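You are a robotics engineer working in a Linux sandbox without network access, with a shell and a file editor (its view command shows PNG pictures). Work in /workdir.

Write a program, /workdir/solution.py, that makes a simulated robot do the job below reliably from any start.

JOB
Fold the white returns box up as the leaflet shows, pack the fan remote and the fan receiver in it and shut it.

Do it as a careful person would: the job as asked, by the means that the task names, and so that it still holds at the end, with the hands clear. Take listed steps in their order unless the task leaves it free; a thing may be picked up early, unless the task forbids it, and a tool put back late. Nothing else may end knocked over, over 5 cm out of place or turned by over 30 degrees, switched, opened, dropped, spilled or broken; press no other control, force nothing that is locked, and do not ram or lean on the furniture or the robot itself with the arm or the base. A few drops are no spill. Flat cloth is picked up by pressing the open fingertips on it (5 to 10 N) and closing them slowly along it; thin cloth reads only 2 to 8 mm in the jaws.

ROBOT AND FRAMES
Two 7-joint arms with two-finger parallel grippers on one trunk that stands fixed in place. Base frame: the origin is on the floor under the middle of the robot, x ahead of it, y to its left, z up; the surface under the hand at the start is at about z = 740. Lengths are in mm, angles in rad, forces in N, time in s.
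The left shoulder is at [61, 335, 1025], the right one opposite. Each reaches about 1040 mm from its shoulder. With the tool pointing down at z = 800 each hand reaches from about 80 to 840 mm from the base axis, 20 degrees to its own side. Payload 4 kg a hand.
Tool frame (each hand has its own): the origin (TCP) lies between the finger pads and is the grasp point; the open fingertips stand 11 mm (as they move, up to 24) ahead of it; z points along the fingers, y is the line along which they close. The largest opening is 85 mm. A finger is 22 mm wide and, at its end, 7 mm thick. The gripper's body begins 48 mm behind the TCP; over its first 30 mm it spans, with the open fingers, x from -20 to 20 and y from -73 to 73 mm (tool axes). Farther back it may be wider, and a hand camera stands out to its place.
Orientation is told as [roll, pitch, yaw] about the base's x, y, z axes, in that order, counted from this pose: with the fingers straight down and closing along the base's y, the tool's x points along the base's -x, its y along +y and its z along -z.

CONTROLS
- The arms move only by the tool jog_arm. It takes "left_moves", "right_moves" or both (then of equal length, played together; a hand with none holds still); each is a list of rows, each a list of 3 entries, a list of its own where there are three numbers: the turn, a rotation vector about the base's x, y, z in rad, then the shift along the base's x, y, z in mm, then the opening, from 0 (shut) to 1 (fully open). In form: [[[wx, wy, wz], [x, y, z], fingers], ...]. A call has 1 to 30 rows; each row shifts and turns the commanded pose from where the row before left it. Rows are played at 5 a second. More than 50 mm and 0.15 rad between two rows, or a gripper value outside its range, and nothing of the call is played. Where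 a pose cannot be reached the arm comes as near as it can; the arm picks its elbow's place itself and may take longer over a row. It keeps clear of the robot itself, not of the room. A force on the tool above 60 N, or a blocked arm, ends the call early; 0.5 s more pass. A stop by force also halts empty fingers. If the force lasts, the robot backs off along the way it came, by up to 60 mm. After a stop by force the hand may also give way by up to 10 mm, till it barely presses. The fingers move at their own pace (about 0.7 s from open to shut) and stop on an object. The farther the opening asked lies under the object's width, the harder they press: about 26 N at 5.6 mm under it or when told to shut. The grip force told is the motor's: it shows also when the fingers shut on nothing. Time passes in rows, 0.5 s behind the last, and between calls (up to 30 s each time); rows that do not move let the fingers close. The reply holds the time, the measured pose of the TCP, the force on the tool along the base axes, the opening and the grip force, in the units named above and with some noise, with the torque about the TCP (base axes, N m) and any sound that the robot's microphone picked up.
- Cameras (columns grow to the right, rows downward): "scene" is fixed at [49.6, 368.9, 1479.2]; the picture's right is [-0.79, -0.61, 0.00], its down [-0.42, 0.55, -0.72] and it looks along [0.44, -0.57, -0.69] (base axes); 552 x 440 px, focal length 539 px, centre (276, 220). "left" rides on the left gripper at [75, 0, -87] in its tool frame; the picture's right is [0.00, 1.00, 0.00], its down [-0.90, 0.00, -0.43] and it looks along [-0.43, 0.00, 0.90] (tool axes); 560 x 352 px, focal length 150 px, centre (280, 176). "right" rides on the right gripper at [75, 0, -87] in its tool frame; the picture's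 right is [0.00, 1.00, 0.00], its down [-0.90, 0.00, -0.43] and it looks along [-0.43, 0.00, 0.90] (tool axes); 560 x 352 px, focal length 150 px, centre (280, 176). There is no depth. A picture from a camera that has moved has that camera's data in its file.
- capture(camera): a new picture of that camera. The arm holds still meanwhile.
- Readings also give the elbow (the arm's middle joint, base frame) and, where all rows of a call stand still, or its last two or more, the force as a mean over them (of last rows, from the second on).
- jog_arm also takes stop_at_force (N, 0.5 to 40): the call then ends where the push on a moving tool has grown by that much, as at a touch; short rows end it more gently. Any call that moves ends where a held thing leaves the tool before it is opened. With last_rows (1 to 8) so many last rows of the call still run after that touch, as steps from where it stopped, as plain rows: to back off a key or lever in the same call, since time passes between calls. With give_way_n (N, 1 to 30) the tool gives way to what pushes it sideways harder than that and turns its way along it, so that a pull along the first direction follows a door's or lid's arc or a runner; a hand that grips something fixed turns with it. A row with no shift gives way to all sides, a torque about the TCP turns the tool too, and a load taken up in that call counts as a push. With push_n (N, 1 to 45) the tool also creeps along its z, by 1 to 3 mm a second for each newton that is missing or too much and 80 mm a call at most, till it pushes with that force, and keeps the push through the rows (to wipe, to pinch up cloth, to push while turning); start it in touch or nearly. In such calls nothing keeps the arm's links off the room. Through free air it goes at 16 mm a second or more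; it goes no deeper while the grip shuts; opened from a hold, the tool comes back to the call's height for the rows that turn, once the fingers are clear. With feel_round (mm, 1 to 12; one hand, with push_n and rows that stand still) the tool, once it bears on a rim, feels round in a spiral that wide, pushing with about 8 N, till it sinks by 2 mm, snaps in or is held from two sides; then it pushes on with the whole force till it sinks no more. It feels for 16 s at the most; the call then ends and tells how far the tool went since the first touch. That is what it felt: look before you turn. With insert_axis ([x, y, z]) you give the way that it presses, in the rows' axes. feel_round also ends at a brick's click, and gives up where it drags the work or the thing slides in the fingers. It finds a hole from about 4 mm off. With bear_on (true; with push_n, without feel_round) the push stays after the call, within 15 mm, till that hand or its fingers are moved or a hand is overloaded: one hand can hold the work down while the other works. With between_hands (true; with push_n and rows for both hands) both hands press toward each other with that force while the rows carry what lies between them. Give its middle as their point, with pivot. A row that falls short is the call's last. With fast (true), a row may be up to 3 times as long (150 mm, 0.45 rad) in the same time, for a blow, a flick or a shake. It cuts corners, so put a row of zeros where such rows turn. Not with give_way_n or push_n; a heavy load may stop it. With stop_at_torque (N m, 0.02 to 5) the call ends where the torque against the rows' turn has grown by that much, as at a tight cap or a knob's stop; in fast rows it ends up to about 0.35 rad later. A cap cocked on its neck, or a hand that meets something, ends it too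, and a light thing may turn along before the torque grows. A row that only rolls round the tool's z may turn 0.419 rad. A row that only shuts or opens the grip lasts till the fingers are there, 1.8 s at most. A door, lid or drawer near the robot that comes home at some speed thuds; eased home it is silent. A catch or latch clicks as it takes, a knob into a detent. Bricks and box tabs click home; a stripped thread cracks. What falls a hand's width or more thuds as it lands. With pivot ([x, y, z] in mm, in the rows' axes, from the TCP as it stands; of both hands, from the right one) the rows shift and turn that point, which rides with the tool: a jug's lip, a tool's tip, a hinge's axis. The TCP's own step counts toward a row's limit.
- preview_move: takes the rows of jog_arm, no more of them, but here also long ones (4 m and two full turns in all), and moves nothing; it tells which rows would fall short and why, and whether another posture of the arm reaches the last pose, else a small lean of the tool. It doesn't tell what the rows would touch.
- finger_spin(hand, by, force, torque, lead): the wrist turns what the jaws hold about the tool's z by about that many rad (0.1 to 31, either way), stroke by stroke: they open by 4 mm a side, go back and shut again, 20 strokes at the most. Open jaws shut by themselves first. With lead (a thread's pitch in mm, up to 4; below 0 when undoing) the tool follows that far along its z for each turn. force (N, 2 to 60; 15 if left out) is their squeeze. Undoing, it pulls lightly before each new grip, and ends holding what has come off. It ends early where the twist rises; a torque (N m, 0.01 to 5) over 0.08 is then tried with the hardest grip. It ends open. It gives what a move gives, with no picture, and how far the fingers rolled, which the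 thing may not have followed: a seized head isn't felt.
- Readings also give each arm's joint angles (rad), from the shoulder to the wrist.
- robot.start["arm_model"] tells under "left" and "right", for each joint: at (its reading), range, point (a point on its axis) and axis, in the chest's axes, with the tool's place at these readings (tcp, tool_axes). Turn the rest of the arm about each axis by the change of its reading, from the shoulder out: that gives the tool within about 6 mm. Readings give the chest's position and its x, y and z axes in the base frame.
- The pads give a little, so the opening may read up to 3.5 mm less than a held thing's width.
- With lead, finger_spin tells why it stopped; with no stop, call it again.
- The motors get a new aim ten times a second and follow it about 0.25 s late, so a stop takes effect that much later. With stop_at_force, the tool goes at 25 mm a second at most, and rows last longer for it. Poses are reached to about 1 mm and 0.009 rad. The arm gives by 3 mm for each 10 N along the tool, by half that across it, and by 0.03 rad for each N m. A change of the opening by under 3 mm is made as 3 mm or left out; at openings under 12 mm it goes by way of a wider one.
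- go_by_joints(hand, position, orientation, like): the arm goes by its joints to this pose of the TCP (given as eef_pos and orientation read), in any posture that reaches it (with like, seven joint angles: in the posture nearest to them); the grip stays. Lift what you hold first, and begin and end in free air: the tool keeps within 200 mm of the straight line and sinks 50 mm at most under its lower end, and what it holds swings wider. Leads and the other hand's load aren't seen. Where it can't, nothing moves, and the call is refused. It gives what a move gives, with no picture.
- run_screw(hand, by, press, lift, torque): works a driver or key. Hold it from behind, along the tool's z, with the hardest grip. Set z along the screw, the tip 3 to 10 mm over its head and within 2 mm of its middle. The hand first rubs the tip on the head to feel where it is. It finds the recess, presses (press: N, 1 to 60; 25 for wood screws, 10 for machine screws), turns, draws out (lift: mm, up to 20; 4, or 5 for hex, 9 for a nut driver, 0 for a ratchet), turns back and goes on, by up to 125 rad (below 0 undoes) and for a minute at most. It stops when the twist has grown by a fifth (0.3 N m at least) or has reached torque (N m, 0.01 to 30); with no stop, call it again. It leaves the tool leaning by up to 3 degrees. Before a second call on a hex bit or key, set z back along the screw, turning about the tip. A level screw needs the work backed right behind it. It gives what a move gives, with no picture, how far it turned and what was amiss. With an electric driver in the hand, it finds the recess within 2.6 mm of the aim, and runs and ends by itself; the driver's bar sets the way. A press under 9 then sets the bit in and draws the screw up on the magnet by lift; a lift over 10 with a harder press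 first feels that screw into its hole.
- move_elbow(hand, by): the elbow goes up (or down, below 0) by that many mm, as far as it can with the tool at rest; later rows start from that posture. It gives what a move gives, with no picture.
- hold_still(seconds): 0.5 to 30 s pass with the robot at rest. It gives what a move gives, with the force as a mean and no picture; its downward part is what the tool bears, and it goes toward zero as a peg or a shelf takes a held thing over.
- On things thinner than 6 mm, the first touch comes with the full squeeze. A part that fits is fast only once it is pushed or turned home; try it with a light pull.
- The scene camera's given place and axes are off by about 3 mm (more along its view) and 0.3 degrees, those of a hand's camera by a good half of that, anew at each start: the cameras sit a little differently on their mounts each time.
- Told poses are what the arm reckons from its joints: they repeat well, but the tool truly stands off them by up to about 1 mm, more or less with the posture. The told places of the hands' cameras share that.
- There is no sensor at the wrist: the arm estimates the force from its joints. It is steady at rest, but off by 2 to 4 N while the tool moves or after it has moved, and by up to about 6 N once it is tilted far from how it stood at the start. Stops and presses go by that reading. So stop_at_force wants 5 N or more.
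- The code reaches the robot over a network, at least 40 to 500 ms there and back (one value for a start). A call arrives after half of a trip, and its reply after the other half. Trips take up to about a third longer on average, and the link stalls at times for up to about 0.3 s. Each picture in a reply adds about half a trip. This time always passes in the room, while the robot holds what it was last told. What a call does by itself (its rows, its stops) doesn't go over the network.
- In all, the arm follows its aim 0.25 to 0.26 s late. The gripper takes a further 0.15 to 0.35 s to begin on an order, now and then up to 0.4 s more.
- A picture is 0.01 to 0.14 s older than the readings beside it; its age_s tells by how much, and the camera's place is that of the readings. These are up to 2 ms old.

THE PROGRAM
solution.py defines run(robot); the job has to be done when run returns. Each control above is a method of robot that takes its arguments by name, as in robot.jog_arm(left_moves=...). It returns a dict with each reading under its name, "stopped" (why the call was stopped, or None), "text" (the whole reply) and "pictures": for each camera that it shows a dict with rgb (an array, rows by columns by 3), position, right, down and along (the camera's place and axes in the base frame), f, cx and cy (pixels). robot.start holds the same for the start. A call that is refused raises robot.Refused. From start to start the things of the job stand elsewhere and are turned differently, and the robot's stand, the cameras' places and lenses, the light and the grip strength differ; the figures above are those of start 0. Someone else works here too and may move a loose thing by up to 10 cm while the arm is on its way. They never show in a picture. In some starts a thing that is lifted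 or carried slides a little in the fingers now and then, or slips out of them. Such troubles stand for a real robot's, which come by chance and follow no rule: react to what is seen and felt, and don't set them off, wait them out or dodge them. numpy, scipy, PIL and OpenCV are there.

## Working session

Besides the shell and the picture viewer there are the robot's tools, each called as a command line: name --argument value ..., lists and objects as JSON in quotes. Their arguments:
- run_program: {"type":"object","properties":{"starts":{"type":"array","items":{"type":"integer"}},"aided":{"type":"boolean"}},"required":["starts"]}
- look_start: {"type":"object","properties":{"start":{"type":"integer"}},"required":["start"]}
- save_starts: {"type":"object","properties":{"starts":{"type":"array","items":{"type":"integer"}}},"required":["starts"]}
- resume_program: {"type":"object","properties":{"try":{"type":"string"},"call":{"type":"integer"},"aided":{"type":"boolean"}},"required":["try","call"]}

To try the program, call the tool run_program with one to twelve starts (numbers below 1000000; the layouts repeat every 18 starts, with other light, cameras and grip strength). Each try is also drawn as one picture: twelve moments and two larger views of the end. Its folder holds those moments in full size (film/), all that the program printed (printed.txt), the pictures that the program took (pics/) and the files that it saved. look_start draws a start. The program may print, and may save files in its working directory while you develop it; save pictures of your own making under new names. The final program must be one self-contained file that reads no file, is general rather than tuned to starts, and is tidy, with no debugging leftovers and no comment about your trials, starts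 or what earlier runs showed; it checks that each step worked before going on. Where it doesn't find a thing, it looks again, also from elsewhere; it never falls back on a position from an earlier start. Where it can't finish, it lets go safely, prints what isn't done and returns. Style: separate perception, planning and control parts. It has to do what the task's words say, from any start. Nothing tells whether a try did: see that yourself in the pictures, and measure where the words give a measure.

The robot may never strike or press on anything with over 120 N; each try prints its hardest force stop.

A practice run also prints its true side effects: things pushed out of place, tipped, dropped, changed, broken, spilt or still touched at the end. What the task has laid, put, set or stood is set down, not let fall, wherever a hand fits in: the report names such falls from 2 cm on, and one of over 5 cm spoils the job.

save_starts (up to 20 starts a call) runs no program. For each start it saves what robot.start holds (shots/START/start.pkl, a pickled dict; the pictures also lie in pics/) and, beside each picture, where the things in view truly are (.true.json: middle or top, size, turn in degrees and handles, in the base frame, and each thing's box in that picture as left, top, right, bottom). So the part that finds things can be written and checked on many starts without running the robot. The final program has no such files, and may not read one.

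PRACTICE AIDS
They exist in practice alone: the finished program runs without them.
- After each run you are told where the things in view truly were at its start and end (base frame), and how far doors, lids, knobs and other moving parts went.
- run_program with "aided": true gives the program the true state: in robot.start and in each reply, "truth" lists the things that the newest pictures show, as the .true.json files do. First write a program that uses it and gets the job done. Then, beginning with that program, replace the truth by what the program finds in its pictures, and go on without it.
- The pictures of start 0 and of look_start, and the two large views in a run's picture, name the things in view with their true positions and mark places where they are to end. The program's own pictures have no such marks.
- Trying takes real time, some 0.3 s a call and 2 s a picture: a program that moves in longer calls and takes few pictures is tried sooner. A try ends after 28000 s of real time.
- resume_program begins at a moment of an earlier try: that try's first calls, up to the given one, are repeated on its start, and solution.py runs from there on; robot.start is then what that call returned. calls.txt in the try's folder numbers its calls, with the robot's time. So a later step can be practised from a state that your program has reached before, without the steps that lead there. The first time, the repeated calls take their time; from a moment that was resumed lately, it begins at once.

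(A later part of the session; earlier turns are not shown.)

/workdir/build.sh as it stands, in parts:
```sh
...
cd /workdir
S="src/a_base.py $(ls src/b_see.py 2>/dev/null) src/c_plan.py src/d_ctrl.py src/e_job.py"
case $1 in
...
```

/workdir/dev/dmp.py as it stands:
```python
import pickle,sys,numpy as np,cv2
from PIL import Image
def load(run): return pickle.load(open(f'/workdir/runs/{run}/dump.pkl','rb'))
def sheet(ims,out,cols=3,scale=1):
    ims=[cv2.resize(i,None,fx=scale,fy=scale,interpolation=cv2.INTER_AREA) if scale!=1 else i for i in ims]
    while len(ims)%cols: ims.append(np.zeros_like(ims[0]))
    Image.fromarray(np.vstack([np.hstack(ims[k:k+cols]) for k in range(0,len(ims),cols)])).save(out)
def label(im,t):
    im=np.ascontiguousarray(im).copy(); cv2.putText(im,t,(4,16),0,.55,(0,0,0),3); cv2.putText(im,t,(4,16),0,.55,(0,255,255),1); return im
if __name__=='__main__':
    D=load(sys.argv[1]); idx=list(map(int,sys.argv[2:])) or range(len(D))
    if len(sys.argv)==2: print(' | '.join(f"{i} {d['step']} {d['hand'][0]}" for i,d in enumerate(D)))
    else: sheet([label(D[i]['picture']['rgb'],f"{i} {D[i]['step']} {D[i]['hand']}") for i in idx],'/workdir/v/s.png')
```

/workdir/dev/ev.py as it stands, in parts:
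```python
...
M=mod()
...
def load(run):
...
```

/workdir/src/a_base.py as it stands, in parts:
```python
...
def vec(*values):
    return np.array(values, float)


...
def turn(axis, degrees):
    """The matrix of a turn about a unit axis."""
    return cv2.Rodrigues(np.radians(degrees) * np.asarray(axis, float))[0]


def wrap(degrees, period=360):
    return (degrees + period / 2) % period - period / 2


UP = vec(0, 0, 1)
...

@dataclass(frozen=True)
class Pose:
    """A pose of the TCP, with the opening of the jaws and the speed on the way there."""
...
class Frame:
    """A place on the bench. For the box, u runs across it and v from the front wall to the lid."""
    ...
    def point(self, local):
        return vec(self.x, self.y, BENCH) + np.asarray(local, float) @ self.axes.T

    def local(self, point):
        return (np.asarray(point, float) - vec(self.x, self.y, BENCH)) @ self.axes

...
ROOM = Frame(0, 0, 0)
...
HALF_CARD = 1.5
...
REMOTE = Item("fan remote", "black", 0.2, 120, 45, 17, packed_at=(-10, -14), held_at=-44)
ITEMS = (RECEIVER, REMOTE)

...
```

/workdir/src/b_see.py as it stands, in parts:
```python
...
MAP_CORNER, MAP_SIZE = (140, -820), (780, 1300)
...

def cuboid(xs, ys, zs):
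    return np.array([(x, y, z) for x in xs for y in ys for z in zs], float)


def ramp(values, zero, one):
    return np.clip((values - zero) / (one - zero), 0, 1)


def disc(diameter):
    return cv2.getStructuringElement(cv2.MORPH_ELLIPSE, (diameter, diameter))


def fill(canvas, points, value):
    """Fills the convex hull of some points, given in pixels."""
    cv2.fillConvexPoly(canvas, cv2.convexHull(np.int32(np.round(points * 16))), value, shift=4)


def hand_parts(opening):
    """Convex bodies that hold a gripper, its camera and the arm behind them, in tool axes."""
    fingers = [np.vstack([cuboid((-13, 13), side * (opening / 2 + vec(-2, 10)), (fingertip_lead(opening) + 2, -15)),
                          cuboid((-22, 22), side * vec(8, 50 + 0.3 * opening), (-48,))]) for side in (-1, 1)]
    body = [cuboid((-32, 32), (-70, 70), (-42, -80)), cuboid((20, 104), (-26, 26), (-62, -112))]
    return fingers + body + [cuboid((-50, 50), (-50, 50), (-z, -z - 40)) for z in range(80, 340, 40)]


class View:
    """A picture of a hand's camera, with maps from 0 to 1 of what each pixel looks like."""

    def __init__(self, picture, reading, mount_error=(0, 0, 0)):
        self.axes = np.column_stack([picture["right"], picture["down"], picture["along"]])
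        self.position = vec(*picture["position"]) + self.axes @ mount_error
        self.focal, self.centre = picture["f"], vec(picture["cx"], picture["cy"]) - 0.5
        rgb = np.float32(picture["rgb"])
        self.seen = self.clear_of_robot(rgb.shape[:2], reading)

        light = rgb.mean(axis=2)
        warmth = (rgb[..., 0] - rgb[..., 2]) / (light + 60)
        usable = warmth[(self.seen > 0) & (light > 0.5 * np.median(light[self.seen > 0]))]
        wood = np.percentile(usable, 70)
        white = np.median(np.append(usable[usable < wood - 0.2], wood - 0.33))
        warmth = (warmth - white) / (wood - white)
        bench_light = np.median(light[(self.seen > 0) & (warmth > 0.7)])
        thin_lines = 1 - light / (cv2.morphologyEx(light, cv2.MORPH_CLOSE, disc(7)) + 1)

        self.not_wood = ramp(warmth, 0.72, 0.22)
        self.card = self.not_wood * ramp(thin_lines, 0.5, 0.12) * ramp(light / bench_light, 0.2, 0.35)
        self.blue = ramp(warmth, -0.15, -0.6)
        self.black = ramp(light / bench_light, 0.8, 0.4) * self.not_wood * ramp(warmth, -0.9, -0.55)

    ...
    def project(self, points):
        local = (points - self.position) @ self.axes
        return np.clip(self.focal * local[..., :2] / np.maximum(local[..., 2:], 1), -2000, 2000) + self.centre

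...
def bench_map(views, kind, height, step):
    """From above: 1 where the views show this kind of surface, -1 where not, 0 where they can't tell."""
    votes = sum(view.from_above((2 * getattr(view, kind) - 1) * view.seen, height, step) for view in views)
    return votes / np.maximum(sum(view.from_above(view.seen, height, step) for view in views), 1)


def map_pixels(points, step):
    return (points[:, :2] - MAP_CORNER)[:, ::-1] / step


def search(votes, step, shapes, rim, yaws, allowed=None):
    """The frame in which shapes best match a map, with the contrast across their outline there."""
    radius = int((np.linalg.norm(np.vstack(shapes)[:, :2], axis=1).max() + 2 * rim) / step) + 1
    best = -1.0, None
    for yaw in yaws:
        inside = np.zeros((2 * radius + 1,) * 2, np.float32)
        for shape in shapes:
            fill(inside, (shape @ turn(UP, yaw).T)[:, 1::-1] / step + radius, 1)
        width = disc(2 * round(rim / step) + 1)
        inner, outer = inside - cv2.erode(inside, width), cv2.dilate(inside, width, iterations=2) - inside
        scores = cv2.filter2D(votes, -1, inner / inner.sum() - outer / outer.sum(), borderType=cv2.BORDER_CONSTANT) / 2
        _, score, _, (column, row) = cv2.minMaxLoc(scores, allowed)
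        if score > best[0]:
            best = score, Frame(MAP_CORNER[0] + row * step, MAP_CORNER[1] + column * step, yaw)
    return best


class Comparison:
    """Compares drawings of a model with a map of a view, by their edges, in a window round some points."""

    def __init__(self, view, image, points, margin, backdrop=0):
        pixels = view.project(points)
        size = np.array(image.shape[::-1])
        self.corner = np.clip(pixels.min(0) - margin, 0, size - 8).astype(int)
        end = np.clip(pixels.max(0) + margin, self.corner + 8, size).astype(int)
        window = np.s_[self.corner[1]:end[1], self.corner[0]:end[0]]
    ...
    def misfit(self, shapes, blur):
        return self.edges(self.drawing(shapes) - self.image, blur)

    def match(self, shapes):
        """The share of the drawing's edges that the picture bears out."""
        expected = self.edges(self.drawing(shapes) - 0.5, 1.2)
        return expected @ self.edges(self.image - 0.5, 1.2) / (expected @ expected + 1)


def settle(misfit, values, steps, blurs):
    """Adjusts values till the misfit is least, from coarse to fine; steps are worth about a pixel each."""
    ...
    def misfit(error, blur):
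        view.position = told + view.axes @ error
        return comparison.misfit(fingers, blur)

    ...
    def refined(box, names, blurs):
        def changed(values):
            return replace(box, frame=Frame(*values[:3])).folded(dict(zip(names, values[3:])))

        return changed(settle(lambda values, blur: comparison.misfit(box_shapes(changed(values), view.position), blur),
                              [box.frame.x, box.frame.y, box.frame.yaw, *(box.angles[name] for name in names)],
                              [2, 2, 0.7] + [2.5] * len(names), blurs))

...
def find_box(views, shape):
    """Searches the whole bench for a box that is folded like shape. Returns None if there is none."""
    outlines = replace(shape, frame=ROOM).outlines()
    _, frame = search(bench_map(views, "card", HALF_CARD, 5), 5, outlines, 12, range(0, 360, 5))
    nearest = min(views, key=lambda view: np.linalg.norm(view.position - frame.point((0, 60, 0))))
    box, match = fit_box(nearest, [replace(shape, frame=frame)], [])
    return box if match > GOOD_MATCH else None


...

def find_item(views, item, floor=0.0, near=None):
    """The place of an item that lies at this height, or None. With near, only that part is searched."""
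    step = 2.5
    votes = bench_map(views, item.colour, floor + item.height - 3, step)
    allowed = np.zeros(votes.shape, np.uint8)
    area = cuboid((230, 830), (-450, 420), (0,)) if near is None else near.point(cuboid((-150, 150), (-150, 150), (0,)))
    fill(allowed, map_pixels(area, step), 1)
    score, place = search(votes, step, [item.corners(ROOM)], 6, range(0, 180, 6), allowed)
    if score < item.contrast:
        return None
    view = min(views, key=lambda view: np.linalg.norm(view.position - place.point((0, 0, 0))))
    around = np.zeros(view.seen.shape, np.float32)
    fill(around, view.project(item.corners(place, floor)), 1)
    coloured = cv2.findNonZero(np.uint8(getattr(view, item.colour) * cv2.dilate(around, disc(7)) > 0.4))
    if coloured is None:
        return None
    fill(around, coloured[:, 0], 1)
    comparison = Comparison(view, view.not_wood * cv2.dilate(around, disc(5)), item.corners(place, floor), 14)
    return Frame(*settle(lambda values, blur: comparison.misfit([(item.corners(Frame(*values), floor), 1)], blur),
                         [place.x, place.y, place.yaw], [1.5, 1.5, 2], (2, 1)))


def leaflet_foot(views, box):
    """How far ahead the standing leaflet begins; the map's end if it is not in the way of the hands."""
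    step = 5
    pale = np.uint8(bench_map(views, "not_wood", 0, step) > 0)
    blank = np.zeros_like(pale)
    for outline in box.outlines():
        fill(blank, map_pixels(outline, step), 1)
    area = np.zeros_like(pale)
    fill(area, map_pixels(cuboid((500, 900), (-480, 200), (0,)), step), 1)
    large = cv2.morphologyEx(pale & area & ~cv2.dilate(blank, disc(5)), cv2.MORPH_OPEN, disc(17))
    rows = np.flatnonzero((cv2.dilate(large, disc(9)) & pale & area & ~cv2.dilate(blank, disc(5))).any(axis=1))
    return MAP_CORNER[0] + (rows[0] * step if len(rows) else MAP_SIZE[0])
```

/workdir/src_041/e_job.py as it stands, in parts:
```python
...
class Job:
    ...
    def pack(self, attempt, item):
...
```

View /workdir/v/s.png

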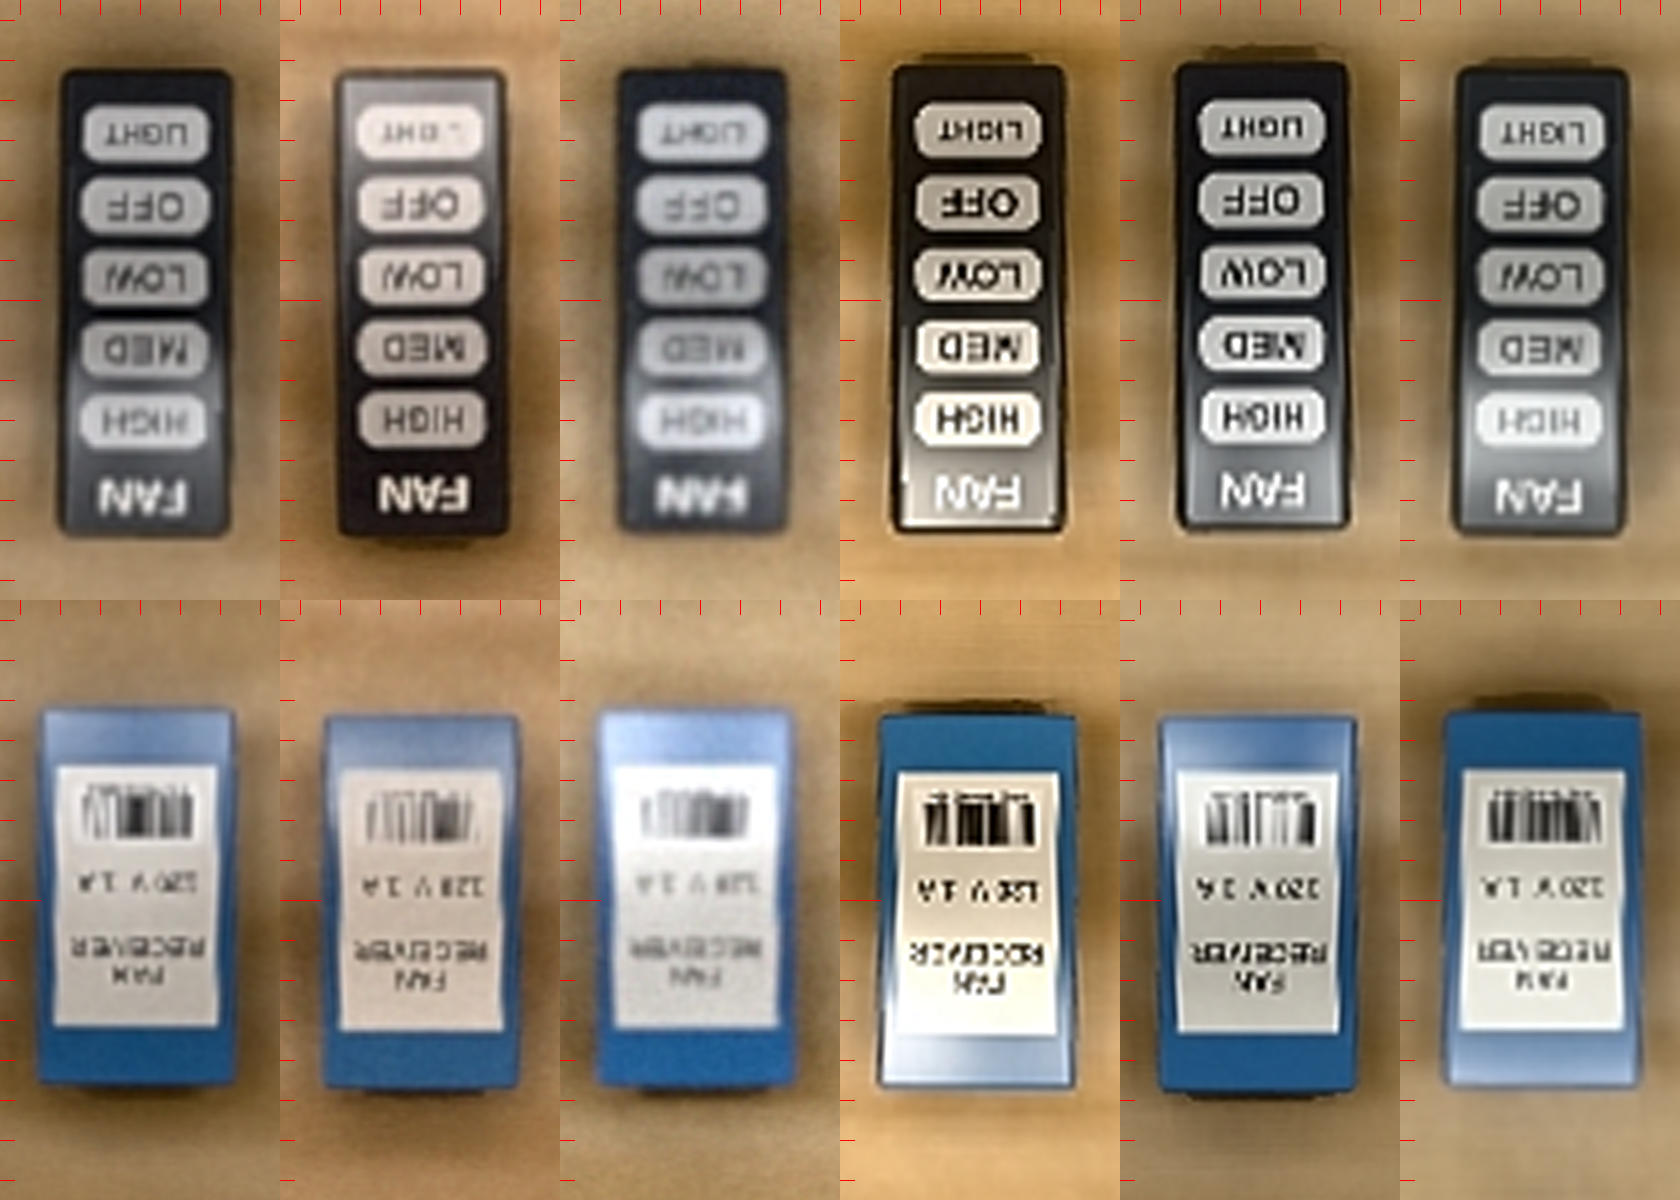

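```bash
cd /workdir; python3 - <<'EOF'
p='src/a_base.py'; s=open(p).read()
a=s.index('@dataclass(frozen=True)\nclass Item'); b=s.index('ITEMS = (')
s=s[:a]+'''def cuboid(xs, ys, zs):
    return np.array([(x, y, z) for x in xs for y in ys for z in zs], float)


@dataclass(frozen=True)
class Item:
    """A thing to pack.

    marks are the pale patches on its top: their middle along its length, half their length and half
    their width. packed_at is its place in the box, and held_at the u at which the jaws fit in there.
    """
    name: str
    colour: str
    length: float
    width: float
    height: float
    marks: tuple
    packed_at: tuple
    held_at: float

    def corners(self, frame, floor=0.0):
        """The corners of the item whose length runs along the frame's first axis."""
        return frame.point(cuboid(vec(-0.5, 0.5) * self.length, vec(-0.5, 0.5) * self.width, (floor, floor + self.height)))

    def mark_corners(self, frame, floor=0.0):
        return [frame.point(cuboid((middle - along, middle + along), (-across, across), (floor + self.height,)))
                for middle, along, across in self.marks]


RECEIVER = Item("fan receiver", "blue", 94, 50, 18, ((0, 32.5, 20),), packed_at=(23, 40), held_at=2)
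REMOTE = Item("fan remote", "black", 118, 45, 17, (*((middle, 6.7, 15) for middle in range(-42, 31, 18)), (49, 3, 10)),
              packed_at=(-10, -14), held_at=-44)
'''+s[b:]
open(p,'w').write(s)
p='src/b_see.py'; s=open(p).read()
s=s.replace('''def cuboid(xs, ys, zs):
    return np.array([(x, y, z) for x in xs for y in ys for z in zs], float)


''','')
s=s.replace("self.black = ramp(light / bench_light, 0.8, 0.4) * self.not_wood * ramp(warmth, -0.9, -0.55)",
"self.black = ramp(light / (cv2.dilate(light, disc(21)) + 1), 0.8, 0.45) * self.not_wood * ramp(warmth, -0.9, -0.55)")
a=s.index('def search('); b=s.index('class Comparison')
s=s[:a]+'''def stencil(shapes, yaw, step, radius):
    """Shapes that lie round the origin, turned and drawn from above."""
    canvas = np.zeros((2 * radius + 1,) * 2, np.float32)
    for shape in shapes:
        fill(canvas, (shape @ turn(UP, yaw).T)[:, 1::-1] / step + radius, 1)
    return canvas


def contrast(votes, inner, outer):
    """For each place of two stencils on a map: by how much the map is higher under the first, up to 1."""
    return cv2.filter2D(votes, -1, inner / inner.sum() - outer / outer.sum(), borderType=cv2.BORDER_CONSTANT) / 2


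def outline_contrast(votes, inside):
    return contrast(votes, inside - cv2.erode(inside, disc(5)), cv2.dilate(inside, disc(9)) - inside)


def search(scores_at, yaws, step, allowed=None):
    """The highest score over all places and yaws, with its frame."""
    peaks = [(*cv2.minMaxLoc(scores_at(yaw), allowed)[1::2], yaw) for yaw in yaws]
    score, (column, row), yaw = max(peaks)
    return score, Frame(MAP_CORNER[0] + row * step, MAP_CORNER[1] + column * step, yaw)


'''+s[b:]
s=s.replace('''    outlines = replace(shape, frame=ROOM).outlines()
    _, frame = search(bench_map(views, "card", HALF_CARD, 5), 5, outlines, 12, range(0, 360, 5))
''','''    step = 5
    votes, outlines = bench_map(views, "card", HALF_CARD, step), replace(shape, frame=ROOM).outlines()
    _, frame = search(lambda yaw: outline_contrast(votes, stencil(outlines, yaw, step, 72)), range(0, 360, 5), step)
''')
a=s.index('def find_item('); b=s.index('def leaflet_foot')
s=s[:a]+'''def find_item(views, item, floor=0.0, near=None):
    """The place of an item that lies at this height, or None. With near, only that part is searched.

    An item shows by its pale marks on its own colour and, where it lies on the wood, by its outline.
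    """
    step = 2
    colour, other = (bench_map(views, kind, floor + item.height, step) for kind in (item.colour, "not_wood"))
    allowed = np.zeros(colour.shape, np.uint8)
    area = cuboid((230, 830), (-450, 420), (0,)) if near is None else near.point(cuboid((-150, 150), (-150, 150), (0,)))
    fill(allowed, map_pixels(area, step), 1)

    def scores(yaw):
        body, marks = (stencil(shapes, yaw, step, 38) for shapes in ([item.corners(ROOM)], item.mark_corners(ROOM)))
        return contrast(colour, cv2.erode(body, disc(3)) * (1 - marks), marks) + 0.4 * outline_contrast(other, body)

    score, place = search(scores, range(0, 360, 5), step, allowed)
    view = min(views, key=lambda view: np.linalg.norm(view.position - place.point((0, 0, 0))))
    comparison = Comparison(view, getattr(view, item.colour), item.corners(place, floor), 12)

    def shapes(values):
        return [(item.corners(Frame(*values), floor), 1)] + [(mark, 0) for mark in item.mark_corners(Frame(*values), floor)]

    values = settle(lambda values, blur: comparison.misfit(shapes(values), blur), [place.x, place.y, place.yaw],
                    [1.5, 1.5, 2], (1.5, 1))
    find_item.last = score, comparison.match(shapes(values))
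    return Frame(*values) if score > 0.2 else None


'''+s[b:]
open(p,'w').write(s)
EOF
cd dev; cat > v10.py <<'EOF'
from ev import *
from multiprocessing import Pool
cv2.setNumThreads(1)
def tr(d,item):
    t=d['truth'].get(item.name); return t and (M.Frame(t['centre'][0],t['centre'][1],t['yaw']+90),t['centre'][2]-740-item.height/2)
def one(run):
    D=load(run); vs=[view(D[0]),view(D[1])]; out=[]
    def rep(views,d,item,tag):
        T,z=tr(d,item); t=time.process_time(); p=M.find_item(views,item,max(0,round(z)) if z>1.5 else 0); t=time.process_time()-t
        e=p and T.local(p.point((0,0,0))); sc,m=M.find_item.last
        out.append((item.name,tag,sc,m,p and (round(e[0],1),round(e[1],1),round(M.wrap(p.yaw-T.yaw,180),1)),run,t))
    for item in M.ITEMS: rep(vs,D[1],item,'survey'); rep(vs[1:],D[1],item,'right only')
    for i,d in enumerate(D[2:],2):
        if 'guess' not in d:
            for item in M.ITEMS:
                if item.name in d['step'] or d['step'].startswith('lay'): rep([view(d)],d,item,f"{d['step'][:4]} {i}")
    return out
with Pool(2) as p: R=sum(p.map(one,sys.argv[1:]),[])
for item in M.ITEMS:
    print(item.name,np.mean([r[6] for r in R]))
    for tag in('survey','right','lay','pack'):
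        rs=[r for r in R if r[0]==item.name and r[1].startswith(tag)]
        good=[r for r in rs if r[4] and np.hypot(*r[4][:2])<2.5 and abs(r[4][2])<2]
        if good: print('  ',tag,'good',len(good),'score',np.sort([r[2] for r in good]).round(2)[:6],'match',np.sort([r[3] for r in good]).round(2)[:6],'err',np.std([r[4] for r in good],0).round(1))
        for r in rs:
            if r not in good: print('      ',r[5],r[1],f'{r[2]:.2f} {r[3]:.2f}',r[4] and tuple(map(float,r[4])))
EOF
python3 v10.py 041_start{5,8,17,14,3,6} 039_start{4,9}
```

```text
fan receiver 1.6253875421984123
   survey good 7 score [0.81 0.89 0.94 0.97 1.02 1.02] match [0.59 0.76 0.81 0.83 0.86 0.87] err [0.7 0.9 0.4]
       041_start5 survey 1.04 0.91 (-1.7, -2.3, -0.9)
   right good 3 score [0.93 0.98 1.03] match [0.61 0.65 0.72] err [0.6 0.4 0.5]
       041_start5 right only 1.01 0.69 (-1.7, -2.4, -0.5)
       041_start8 right only 1.00 0.66 (-0.8, 3.0, 2.0)
       041_start3 right only 0.96 0.60 (-1.6, -3.3, 0.2)
       041_start6 right only 0.91 0.73 (2.1, 2.4, 0.9)
       039_start9 right only 0.85 0.62 (2.6, -1.9, -1.3)
   lay good 20 score [0.6  0.96 1.11 1.12 1.12 1.13] match [0.52 0.73 0.84 0.86 0.87 0.87] err [0.6 0.7 0.3]
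       041_start5 lay_ 4 0.29 0.05 (-356.8, -93.8, -89.4)
       041_start5 lay_ 5 0.32 0.04 (-401.2, -494.1, -45.1)
       041_start8 lay_ 6 0.30 0.03 (-5.0, -682.0, -45.0)
       041_start8 lay_ 7 0.41 0.10 (89.4, -3.9, -4.2)
       041_start17 lay_ 5 0.41 0.11 (-86.5, -4.9, 4.6)
       041_start14 lay_ 6 0.46 0.78 (3.2, -1.2, -0.8)
       041_start3 lay_ 4 0.29 0.10 (23.7, 82.7, -89.4)
       041_start3 lay_ 5 0.41 0.09 (85.9, -2.0, -3.8)
       041_start6 lay_ 4 0.66 0.76 (1.9, -1.9, 0.5)
       041_start6 lay_ 5 0.69 0.88 (-2.5, 0.0, 0.3)
       039_start4 lay_ 4 0.48 0.14 (-19.0, -74.7, -87.2)
       039_start4 lay_ 5 0.44 0.11 (-85.2, -0.5, 1.0)
       039_start9 lay_ 5 0.62 0.82 (4.0, -0.9, -0.1)
   pack good 11 score [0.42 0.83 0.87 0.88 0.88 1.09] match [0.68 0.82 0.85 0.86 0.9  0.91] err [0.8 0.7 0.4]
       041_start5 pack 34 0.86 0.90 (-2.2, -1.8, 0.2)
fan remote 1.6253875421984123
   survey good 5 score [0.42 0.43 0.6  0.62 0.67] match [0.4  0.43 0.51 0.58 0.73] err [0.2 1.  0.3]
       041_start5 survey 0.56 0.68 (2.1, -1.6, -0.3)
       041_start8 survey 0.28 0.31 (-27.1, 40.0, 85.7)
       041_start6 survey 0.49 0.60 (-1.3, 2.7, 2.0)
   right good 4 score [0.35 0.51 0.64 0.85] match [0.38 0.43 0.45 0.58] err [1.2 0.9 0.5]
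       041_start8 right only 0.32 0.17 (-30.8, 36.0, 80.6)
       041_start17 right only 0.54 0.55 (6.8, -0.6, 0.4)
       041_start14 right only 0.61 0.48 (-1.8, 3.9, 0.6)
       039_start4 right only 0.49 0.38 (-0.1, -3.4, -0.5)
   lay good 24 score [0.43 0.48 0.5  0.52 0.52 0.58] match [0.5  0.52 0.53 0.54 0.54 0.55] err [0.6 1.  0.5]
       041_start5 lay_ 2 0.30 0.02 (-82.9, 328.5, 27.8)
       041_start5 lay_ 3 0.24 0.01 (-86.6, 323.2, 30.8)
       041_start8 lay_ 2 0.23 0.03 (-328.1, -423.6, -86.3)
       041_start8 lay_ 3 0.24 0.01 (-177.6, -172.4, 70.3)
       041_start14 lay_ 6 0.57 0.52 (5.0, -1.0, 0.0)
       039_start4 lay_ 2 0.29 0.15 (30.8, -36.8, 86.8)
       039_start4 lay_ 3 0.48 0.49 (-1.6, 2.6, 0.7)
       039_start9 lay_ 2 0.76 0.57 (-0.1, 3.4, 0.4)
       039_start9 lay_ 3 0.51 0.57 (0.1, 2.9, -0.8)
   pack good 13 score [0.47 0.55 0.57 0.59 0.61 0.68] match [0.49 0.49 0.51 0.65 0.68 0.68] err [0.4 0.7 0.7]
       041_start14 pack 40 0.46 0.29 (4.4, 0.9, 1.7)
       041_start3 pack 42 0.50 0.41 (5.2, 0.2, 0.5)
       041_start6 pack 37 0.47 0.37 (16.7, 3.0, 2.4)
```

```bash
cd /workdir/dev; cat > v11.py <<'EOF'
from ev import *
ims=[]
for run,i,it in (('041_start5',37,1),('041_start8',41,1),('041_start17',43,1),('041_start14',40,1),('041_start6',37,1),('041_start3',42,1),('041_start6',35,1),('041_start8',39,1),('041_start6',0,1)):
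    d=load(run)[i]; v=view(d); item=M.ITEMS[it]; t=d['truth'][item.name]; c=v.project(np.array(t['centre'],float)).astype(int)
    def crop(im): return cv2.resize(cv2.getRectSubPix(im,(110,110),tuple(map(float,c))),None,fx=2.7,fy=2.7,interpolation=cv2.INTER_CUBIC)
    ims+=[label(crop(d['picture']['rgb']),f'{run[4:]} {i}'),crop(np.uint8(np.dstack([v.black]*3)*255))]
sheet(ims,'/workdir/v/s.png',6)
EOF
python3 v11.py
```

```text
(no output)
```

View /workdir/v/s.png

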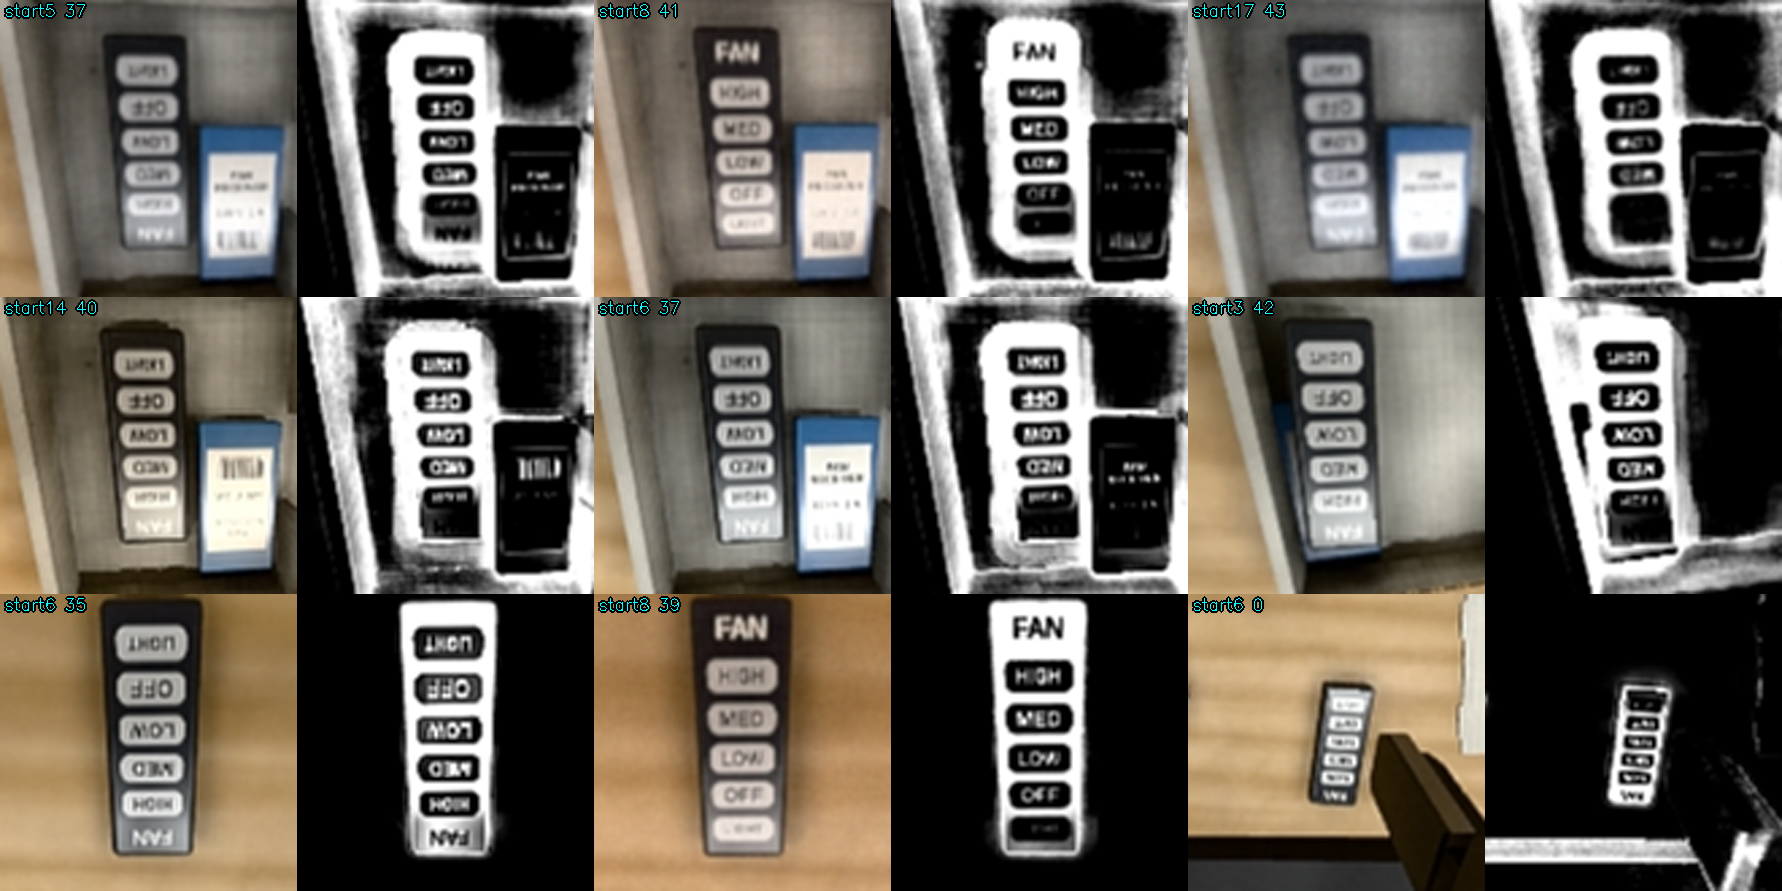

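```bash
cd /workdir; sed -i 's/cv2.dilate(light, disc(21))/cv2.dilate(light, disc(11))/' src/b_see.py; cd dev; python3 v10.py 041_start{5,8,17,14,3,6} 039_start{4,9} | sed -n '/^fan remote/,$p'
```

```text
fan remote 1.6424178216904763
   survey good 5 score [0.43 0.45 0.61 0.64 0.68] match [0.42 0.44 0.51 0.58 0.72] err [0.2 0.8 0.7]
       041_start5 survey 0.58 0.70 (2.2, -1.6, -0.2)
       041_start8 survey 0.26 0.30 (-27.7, 39.8, 84.3)
       041_start6 survey 0.49 0.62 (-1.3, 2.7, 2.1)
   right good 5 score [0.35 0.52 0.56 0.65 0.85] match [0.39 0.44 0.46 0.57 0.58] err [1.1 1.  0.4]
       041_start8 right only 0.31 0.16 (-30.7, 35.8, 80.3)
       041_start14 right only 0.62 0.48 (-1.6, 4.0, 0.5)
       039_start4 right only 0.52 0.40 (-0.2, -2.9, -0.2)
   lay good 24 score [0.44 0.47 0.5  0.5  0.52 0.58] match [0.51 0.51 0.53 0.53 0.54 0.55] err [0.6 1.  0.5]
       041_start5 lay_ 2 0.29 0.02 (-82.6, 327.1, 33.8)
       041_start5 lay_ 3 0.22 0.03 (-86.6, 323.1, 30.6)
       041_start8 lay_ 2 0.23 0.02 (-325.8, -422.4, -85.2)
       041_start8 lay_ 3 0.24 0.01 (-177.6, -172.4, 70.4)
       041_start14 lay_ 6 0.58 0.54 (5.0, -0.8, 0.4)
       039_start4 lay_ 2 0.29 0.15 (30.9, -36.7, 87.1)
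       039_start4 lay_ 3 0.48 0.49 (-1.4, 2.7, 0.7)
       039_start9 lay_ 2 0.70 0.56 (-0.2, 3.0, 0.1)
       039_start9 lay_ 3 0.48 0.56 (0.1, 2.7, -1.0)
   pack good 14 score [0.44 0.48 0.57 0.58 0.6  0.62] match [0.68 0.68 0.7  0.71 0.71 0.74] err [0.5 0.6 0.4]
       041_start14 pack 40 0.46 0.48 (4.4, -0.3, 0.0)
       041_start6 pack 37 0.45 0.48 (22.8, 2.9, 2.7)
```

```bash
cd /workdir; python3 - <<'EOF'
p='src/b_see.py'; s=open(p).read()
a=s.index('    values = settle(lambda values, blur: comparison.misfit(shapes(values), blur), [place.x'); b=s.index('def leaflet_foot')
s=s[:a]+'''    def refined(values):
        return settle(lambda values, blur: comparison.misfit(shapes(values), blur), values, [1.5, 1.5, 2], (1.5, 1))

    found = Frame(*refined([place.x, place.y, place.yaw]))
    rivals = [[*found.point((shift, 0, 0))[:2], found.yaw + flip] for shift in range(-24, 25, 6) for flip in (0, 180)]
    values = refined(max(rivals, key=lambda values: comparison.match(shapes(values))))
    find_item.last = score, comparison.match(shapes(values))
    return Frame(*values) if score > 0.2 else None


'''+s[b:]
s=s.replace("item.corners(place, floor), 12)","item.corners(place, floor), 26)")
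open(p,'w').write(s)
EOF
cd dev; python3 v10.py 041_start{5,8,17,14,3,6} 039_start{4,9} 
```

```text
fan receiver 1.6952948808888886
   survey good 7 score [0.81 0.89 0.94 0.97 1.02 1.02] match [0.6  0.77 0.81 0.83 0.87 0.87] err [0.7 0.9 0.5]
       041_start5 survey 1.04 0.91 (-1.7, -2.3, -0.9)
   right good 3 score [0.93 0.98 1.03] match [0.61 0.65 0.72] err [0.6 0.4 0.5]
       041_start5 right only 1.01 0.69 (-1.7, -2.4, -0.5)
       041_start8 right only 1.00 0.67 (-0.9, 3.0, 1.5)
       041_start3 right only 0.96 0.60 (-1.6, -3.3, 0.2)
       041_start6 right only 0.91 0.73 (2.1, 2.4, 0.9)
       039_start9 right only 0.85 0.62 (2.6, -1.9, -1.3)
   lay good 20 score [0.6  0.96 1.11 1.12 1.12 1.13] match [0.52 0.73 0.84 0.86 0.87 0.87] err [0.6 0.7 0.3]
       041_start5 lay_ 4 0.29 0.07 (-356.7, -117.5, -89.9)
       041_start5 lay_ 5 0.32 0.05 (-410.1, -486.8, -42.9)
       041_start8 lay_ 6 0.30 0.06 (-27.0, -665.5, -40.1)
       041_start8 lay_ 7 0.41 0.14 (79.1, -3.2, -3.9)
       041_start17 lay_ 5 0.41 0.11 (-86.4, -4.9, 4.6)
       041_start14 lay_ 6 0.46 0.78 (3.2, -1.3, -0.9)
       041_start3 lay_ 4 0.29 0.10 (23.2, 82.5, -88.5)
       041_start3 lay_ 5 0.41 0.09 (85.9, -2.0, -3.8)
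       041_start6 lay_ 4 0.66 0.76 (1.8, -1.9, 0.8)
       041_start6 lay_ 5 0.69 0.89 (-2.5, 0.0, 0.3)
       039_start4 lay_ 4 0.48 0.14 (-18.9, -74.7, -87.0)
       039_start4 lay_ 5 0.44 0.11 (-85.2, -0.5, 1.0)
       039_start9 lay_ 5 0.62 0.83 (4.0, -0.9, -0.1)
   pack good 11 score [0.42 0.83 0.87 0.88 0.88 1.09] match [0.68 0.83 0.85 0.86 0.91 0.91] err [0.8 0.7 0.4]
       041_start5 pack 34 0.86 0.90 (-2.2, -1.8, 0.2)
fan remote 1.6952948808888886
   survey good 5 score [0.43 0.45 0.61 0.64 0.68] match [0.42 0.44 0.51 0.59 0.72] err [0.3 1.1 0.4]
       041_start5 survey 0.58 0.70 (2.3, -1.7, -0.3)
       041_start8 survey 0.26 0.30 (-27.6, 39.7, 84.3)
       041_start6 survey 0.49 0.63 (-1.4, 2.8, 1.9)
   right good 3 score [0.52 0.65 0.85] match [0.39 0.44 0.59] err [1.3 1.1 0.7]
       041_start8 right only 0.31 0.21 (-33.5, 18.4, 81.9)
       041_start17 right only 0.56 0.59 (-11.3, -0.7, 0.7)
       041_start14 right only 0.62 0.48 (-1.8, 4.1, 0.4)
       041_start6 right only 0.35 0.51 (6.3, -0.8, -1.1)
       039_start4 right only 0.52 0.40 (-0.1, -3.1, -0.2)
   lay good 25 score [0.44 0.47 0.5  0.5  0.52 0.58] match [0.51 0.51 0.53 0.55 0.55 0.55] err [0.6 1.  0.5]
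       041_start5 lay_ 2 0.29 0.06 (-93.5, 320.4, 34.1)
       041_start5 lay_ 3 0.22 0.03 (-86.5, 323.1, 30.5)
       041_start8 lay_ 2 0.23 0.06 (-324.1, -446.6, -85.6)
       041_start8 lay_ 3 0.24 0.04 (-171.5, -155.4, 70.5)
       039_start4 lay_ 2 0.29 0.20 (32.4, -12.7, 86.2)
       039_start4 lay_ 3 0.48 0.50 (-1.5, 2.5, 0.7)
       039_start9 lay_ 2 0.70 0.56 (-0.2, 2.9, 0.0)
       039_start9 lay_ 3 0.48 0.56 (0.1, 2.7, -1.0)
   pack good 16 score [0.44 0.45 0.46 0.48 0.57 0.58] match [0.56 0.63 0.68 0.68 0.7  0.71] err [0.6 0.6 0.5]
```

```bash
cd /workdir/runs; cat 041_start3/printed.txt; ls 041_start3; sed -n '1,40p' 041_start14/log.txt; echo; sed -n '/STEP pack fan receiver try0/,$p' 041_start3/log.txt | head -60; grep -n "" 041_start3/calls.txt | sed -n '180,200p' | cut -c1-200
```

```text
retry lay_ready  0 # 36
retry pack fan remote 0 # 197
retry pack fan remote 1 # 207
retry pack fan remote 2 # 214
retry pack fan remote 3 # 225
retry pack fan remote 4 # 241
Could not pack the fan remote: stopped in row 3 (left hand): the force on the tool passed its limit at 70 N (the readings are from after the stop); the commanded pose is now the measured one.
Not done: pack the fan remote; shut the lid.
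real 2201 angles B=0 FRONT=90 WT=93 IW=87 BW=25 LID=2 FLAP=45 FS=90 FW=90 FBE=89 FFE=90 NS=90 NW=91 NBE=90 NFE=90
calls.txt
dump.pkl
film
film.png
log.txt
pics
printed.txt
solution.py
state_0.pkl
state_103.pkl
state_110.pkl
state_130.pkl
state_144.pkl
state_159.pkl
state_167.pkl
state_173.pkl
state_190.pkl
state_200.pkl
state_210.pkl
state_217.pkl
state_228.pkl
state_3.pkl
state_36.pkl
state_44.pkl
state_58.pkl
state_66.pkl
state_71.pkl
state_76.pkl
state_88.pkl
state_93.pkl
state_98.pkl
STEP survey  try0 #0 t0
   #1 t5 turn_cameras_ahead 
   item fan receiver (392 251 224)
   item fan remote (424 126 172)
   leaflet [717.0, -151.0, 873.0] -75.0
  -> True
STEP lay_ready  try0 #3 t5
   #4 t8 go 
   item fan receiver (392 251 224)
   #6 t11 go 
   #7 t13 pick_up 
   #8 t15 set_opening 
  -> None
   #9 t17 set_opening 
   #10 t19 lift 
   #11 t21 set_opening 
   #12 t22 lift 
STEP lay_ready  try1 #12 t22
   #13 t25 go 
   item fan receiver (444 308 224)
   #15 t28 go 
   #16 t29 pick_up 
   #17 t32 set_opening 
   #18 t33 set_down 
   #19 t35 go 
   #20 t36 set_down 
   #21 t38 set_opening 
   #22 t40 lift 
   #23 t42 go 
   item fan receiver (441 309 180)
   #25 t44 go 
   item fan remote (424 126 172)
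   #27 t46 go 
   #28 t48 pick_up 
   #29 t50 set_opening 
   #30 t52 set_down 
   #31 t54 go 
   #32 t55 set_down 
   #33 t57 set_opening 
   #34 t59 lift 

STEP pack fan receiver try0 #173 t404
   #174 t407 go l:e(4 -3 16) F(-2 5 24) 
   #175 t410 lift BW=25
   #176 t412 go 
   box 429.9 8.7 182.1 BW=25
   #178 t416 go 
   item fan receiver (586 280 180)
   #180 t419 go 
   #181 t421 pick_up 
   #182 t424 set_opening 
   #183 t425 set_down 
   #184 t429 go 
   #185 t430 set_down 
   #186 t433 set_opening 
   #187 t435 lift 
   #188 t438 go 
   box 429.9 8.7 182.1 
   item fan receiver (409 -32 182)
  -> True
STEP pack fan remote try0 #190 t438
   #191 t442 go 
   item fan remote (425 280 180)
   #193 t445 go 
   #194 t447 pick_up 
   #195 t450 set_opening 
   #196 t451 set_down 
   STOP stopped in row 9 (left hand): the held thing left the tool; the comman
   FAIL stopped in row 9 (left hand): the held thing left the tool; the commanded pose is now the measured one
   #197 t454 go 
  -> None
   #198 t456 set_opening 
   #199 t457 lift 
   #200 t459 lift 
STEP pack fan remote try1 #200 t459
   #201 t462 go 
   item fan remote (434 126 181)
   #203 t465 go BW=32 LID=2
   #204 t467 pick_up IW=96 BW=33
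   #205 t473 set_opening WT=83 BW=24 LID=-1
   #206 t474 set_down BW=27 LID=1
   #207 t477 go l:e(-0 1 -3) F(0 2 3) BW=20 FLAP=45
  -> None
   #208 t479 set_opening NBE=90
   #209 t482 lift 
   #210 t484 lift 
STEP pack fan remote try2 #210 t484
   #211 t486 go 
   item fan remote (433 119 181)
   #213 t489 go BW=25 FBE=89
   STOP stopped in row 5 (left hand): the force on the tool changed by as much
   FAIL stopped in row 5 (left hand): the force on the tool changed by as much as was asked; the commanded pose now lies on the row's line, as far along as the tool got
   #214 t491 pick_up 
  -> None
   #215 t493 set_opening 
   #216 t495 lift 
   #217 t497 lift 
STEP pack fan remote try3 #217 t497
   #218 t499 go 
   item fan remote (433 119 181)
   #220 t503 go 
180:180 419.0 s jog_arm
181:181 420.9 s jog_arm
182:182 423.7 s jog_arm
183:183 425.0 s jog_arm
184:184 428.9 s jog_arm
185:185 430.4 s jog_arm
186:186 432.6 s jog_arm
187:187 435.2 s jog_arm
188:188 438.1 s jog_arm
189:189 438.5 s capture
190:190 439.1 s capture
191:191 442.2 s jog_arm
192:192 442.6 s capture
193:193 445.1 s jog_arm
194:194 447.0 s jog_arm
195:195 449.5 s jog_arm
196:196 450.8 s jog_arm
197:197 453.5 s jog_arm
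198:198 455.6 s jog_arm
199:199 457.3 s jog_arm
200:200 459.0 s jog_arm
```

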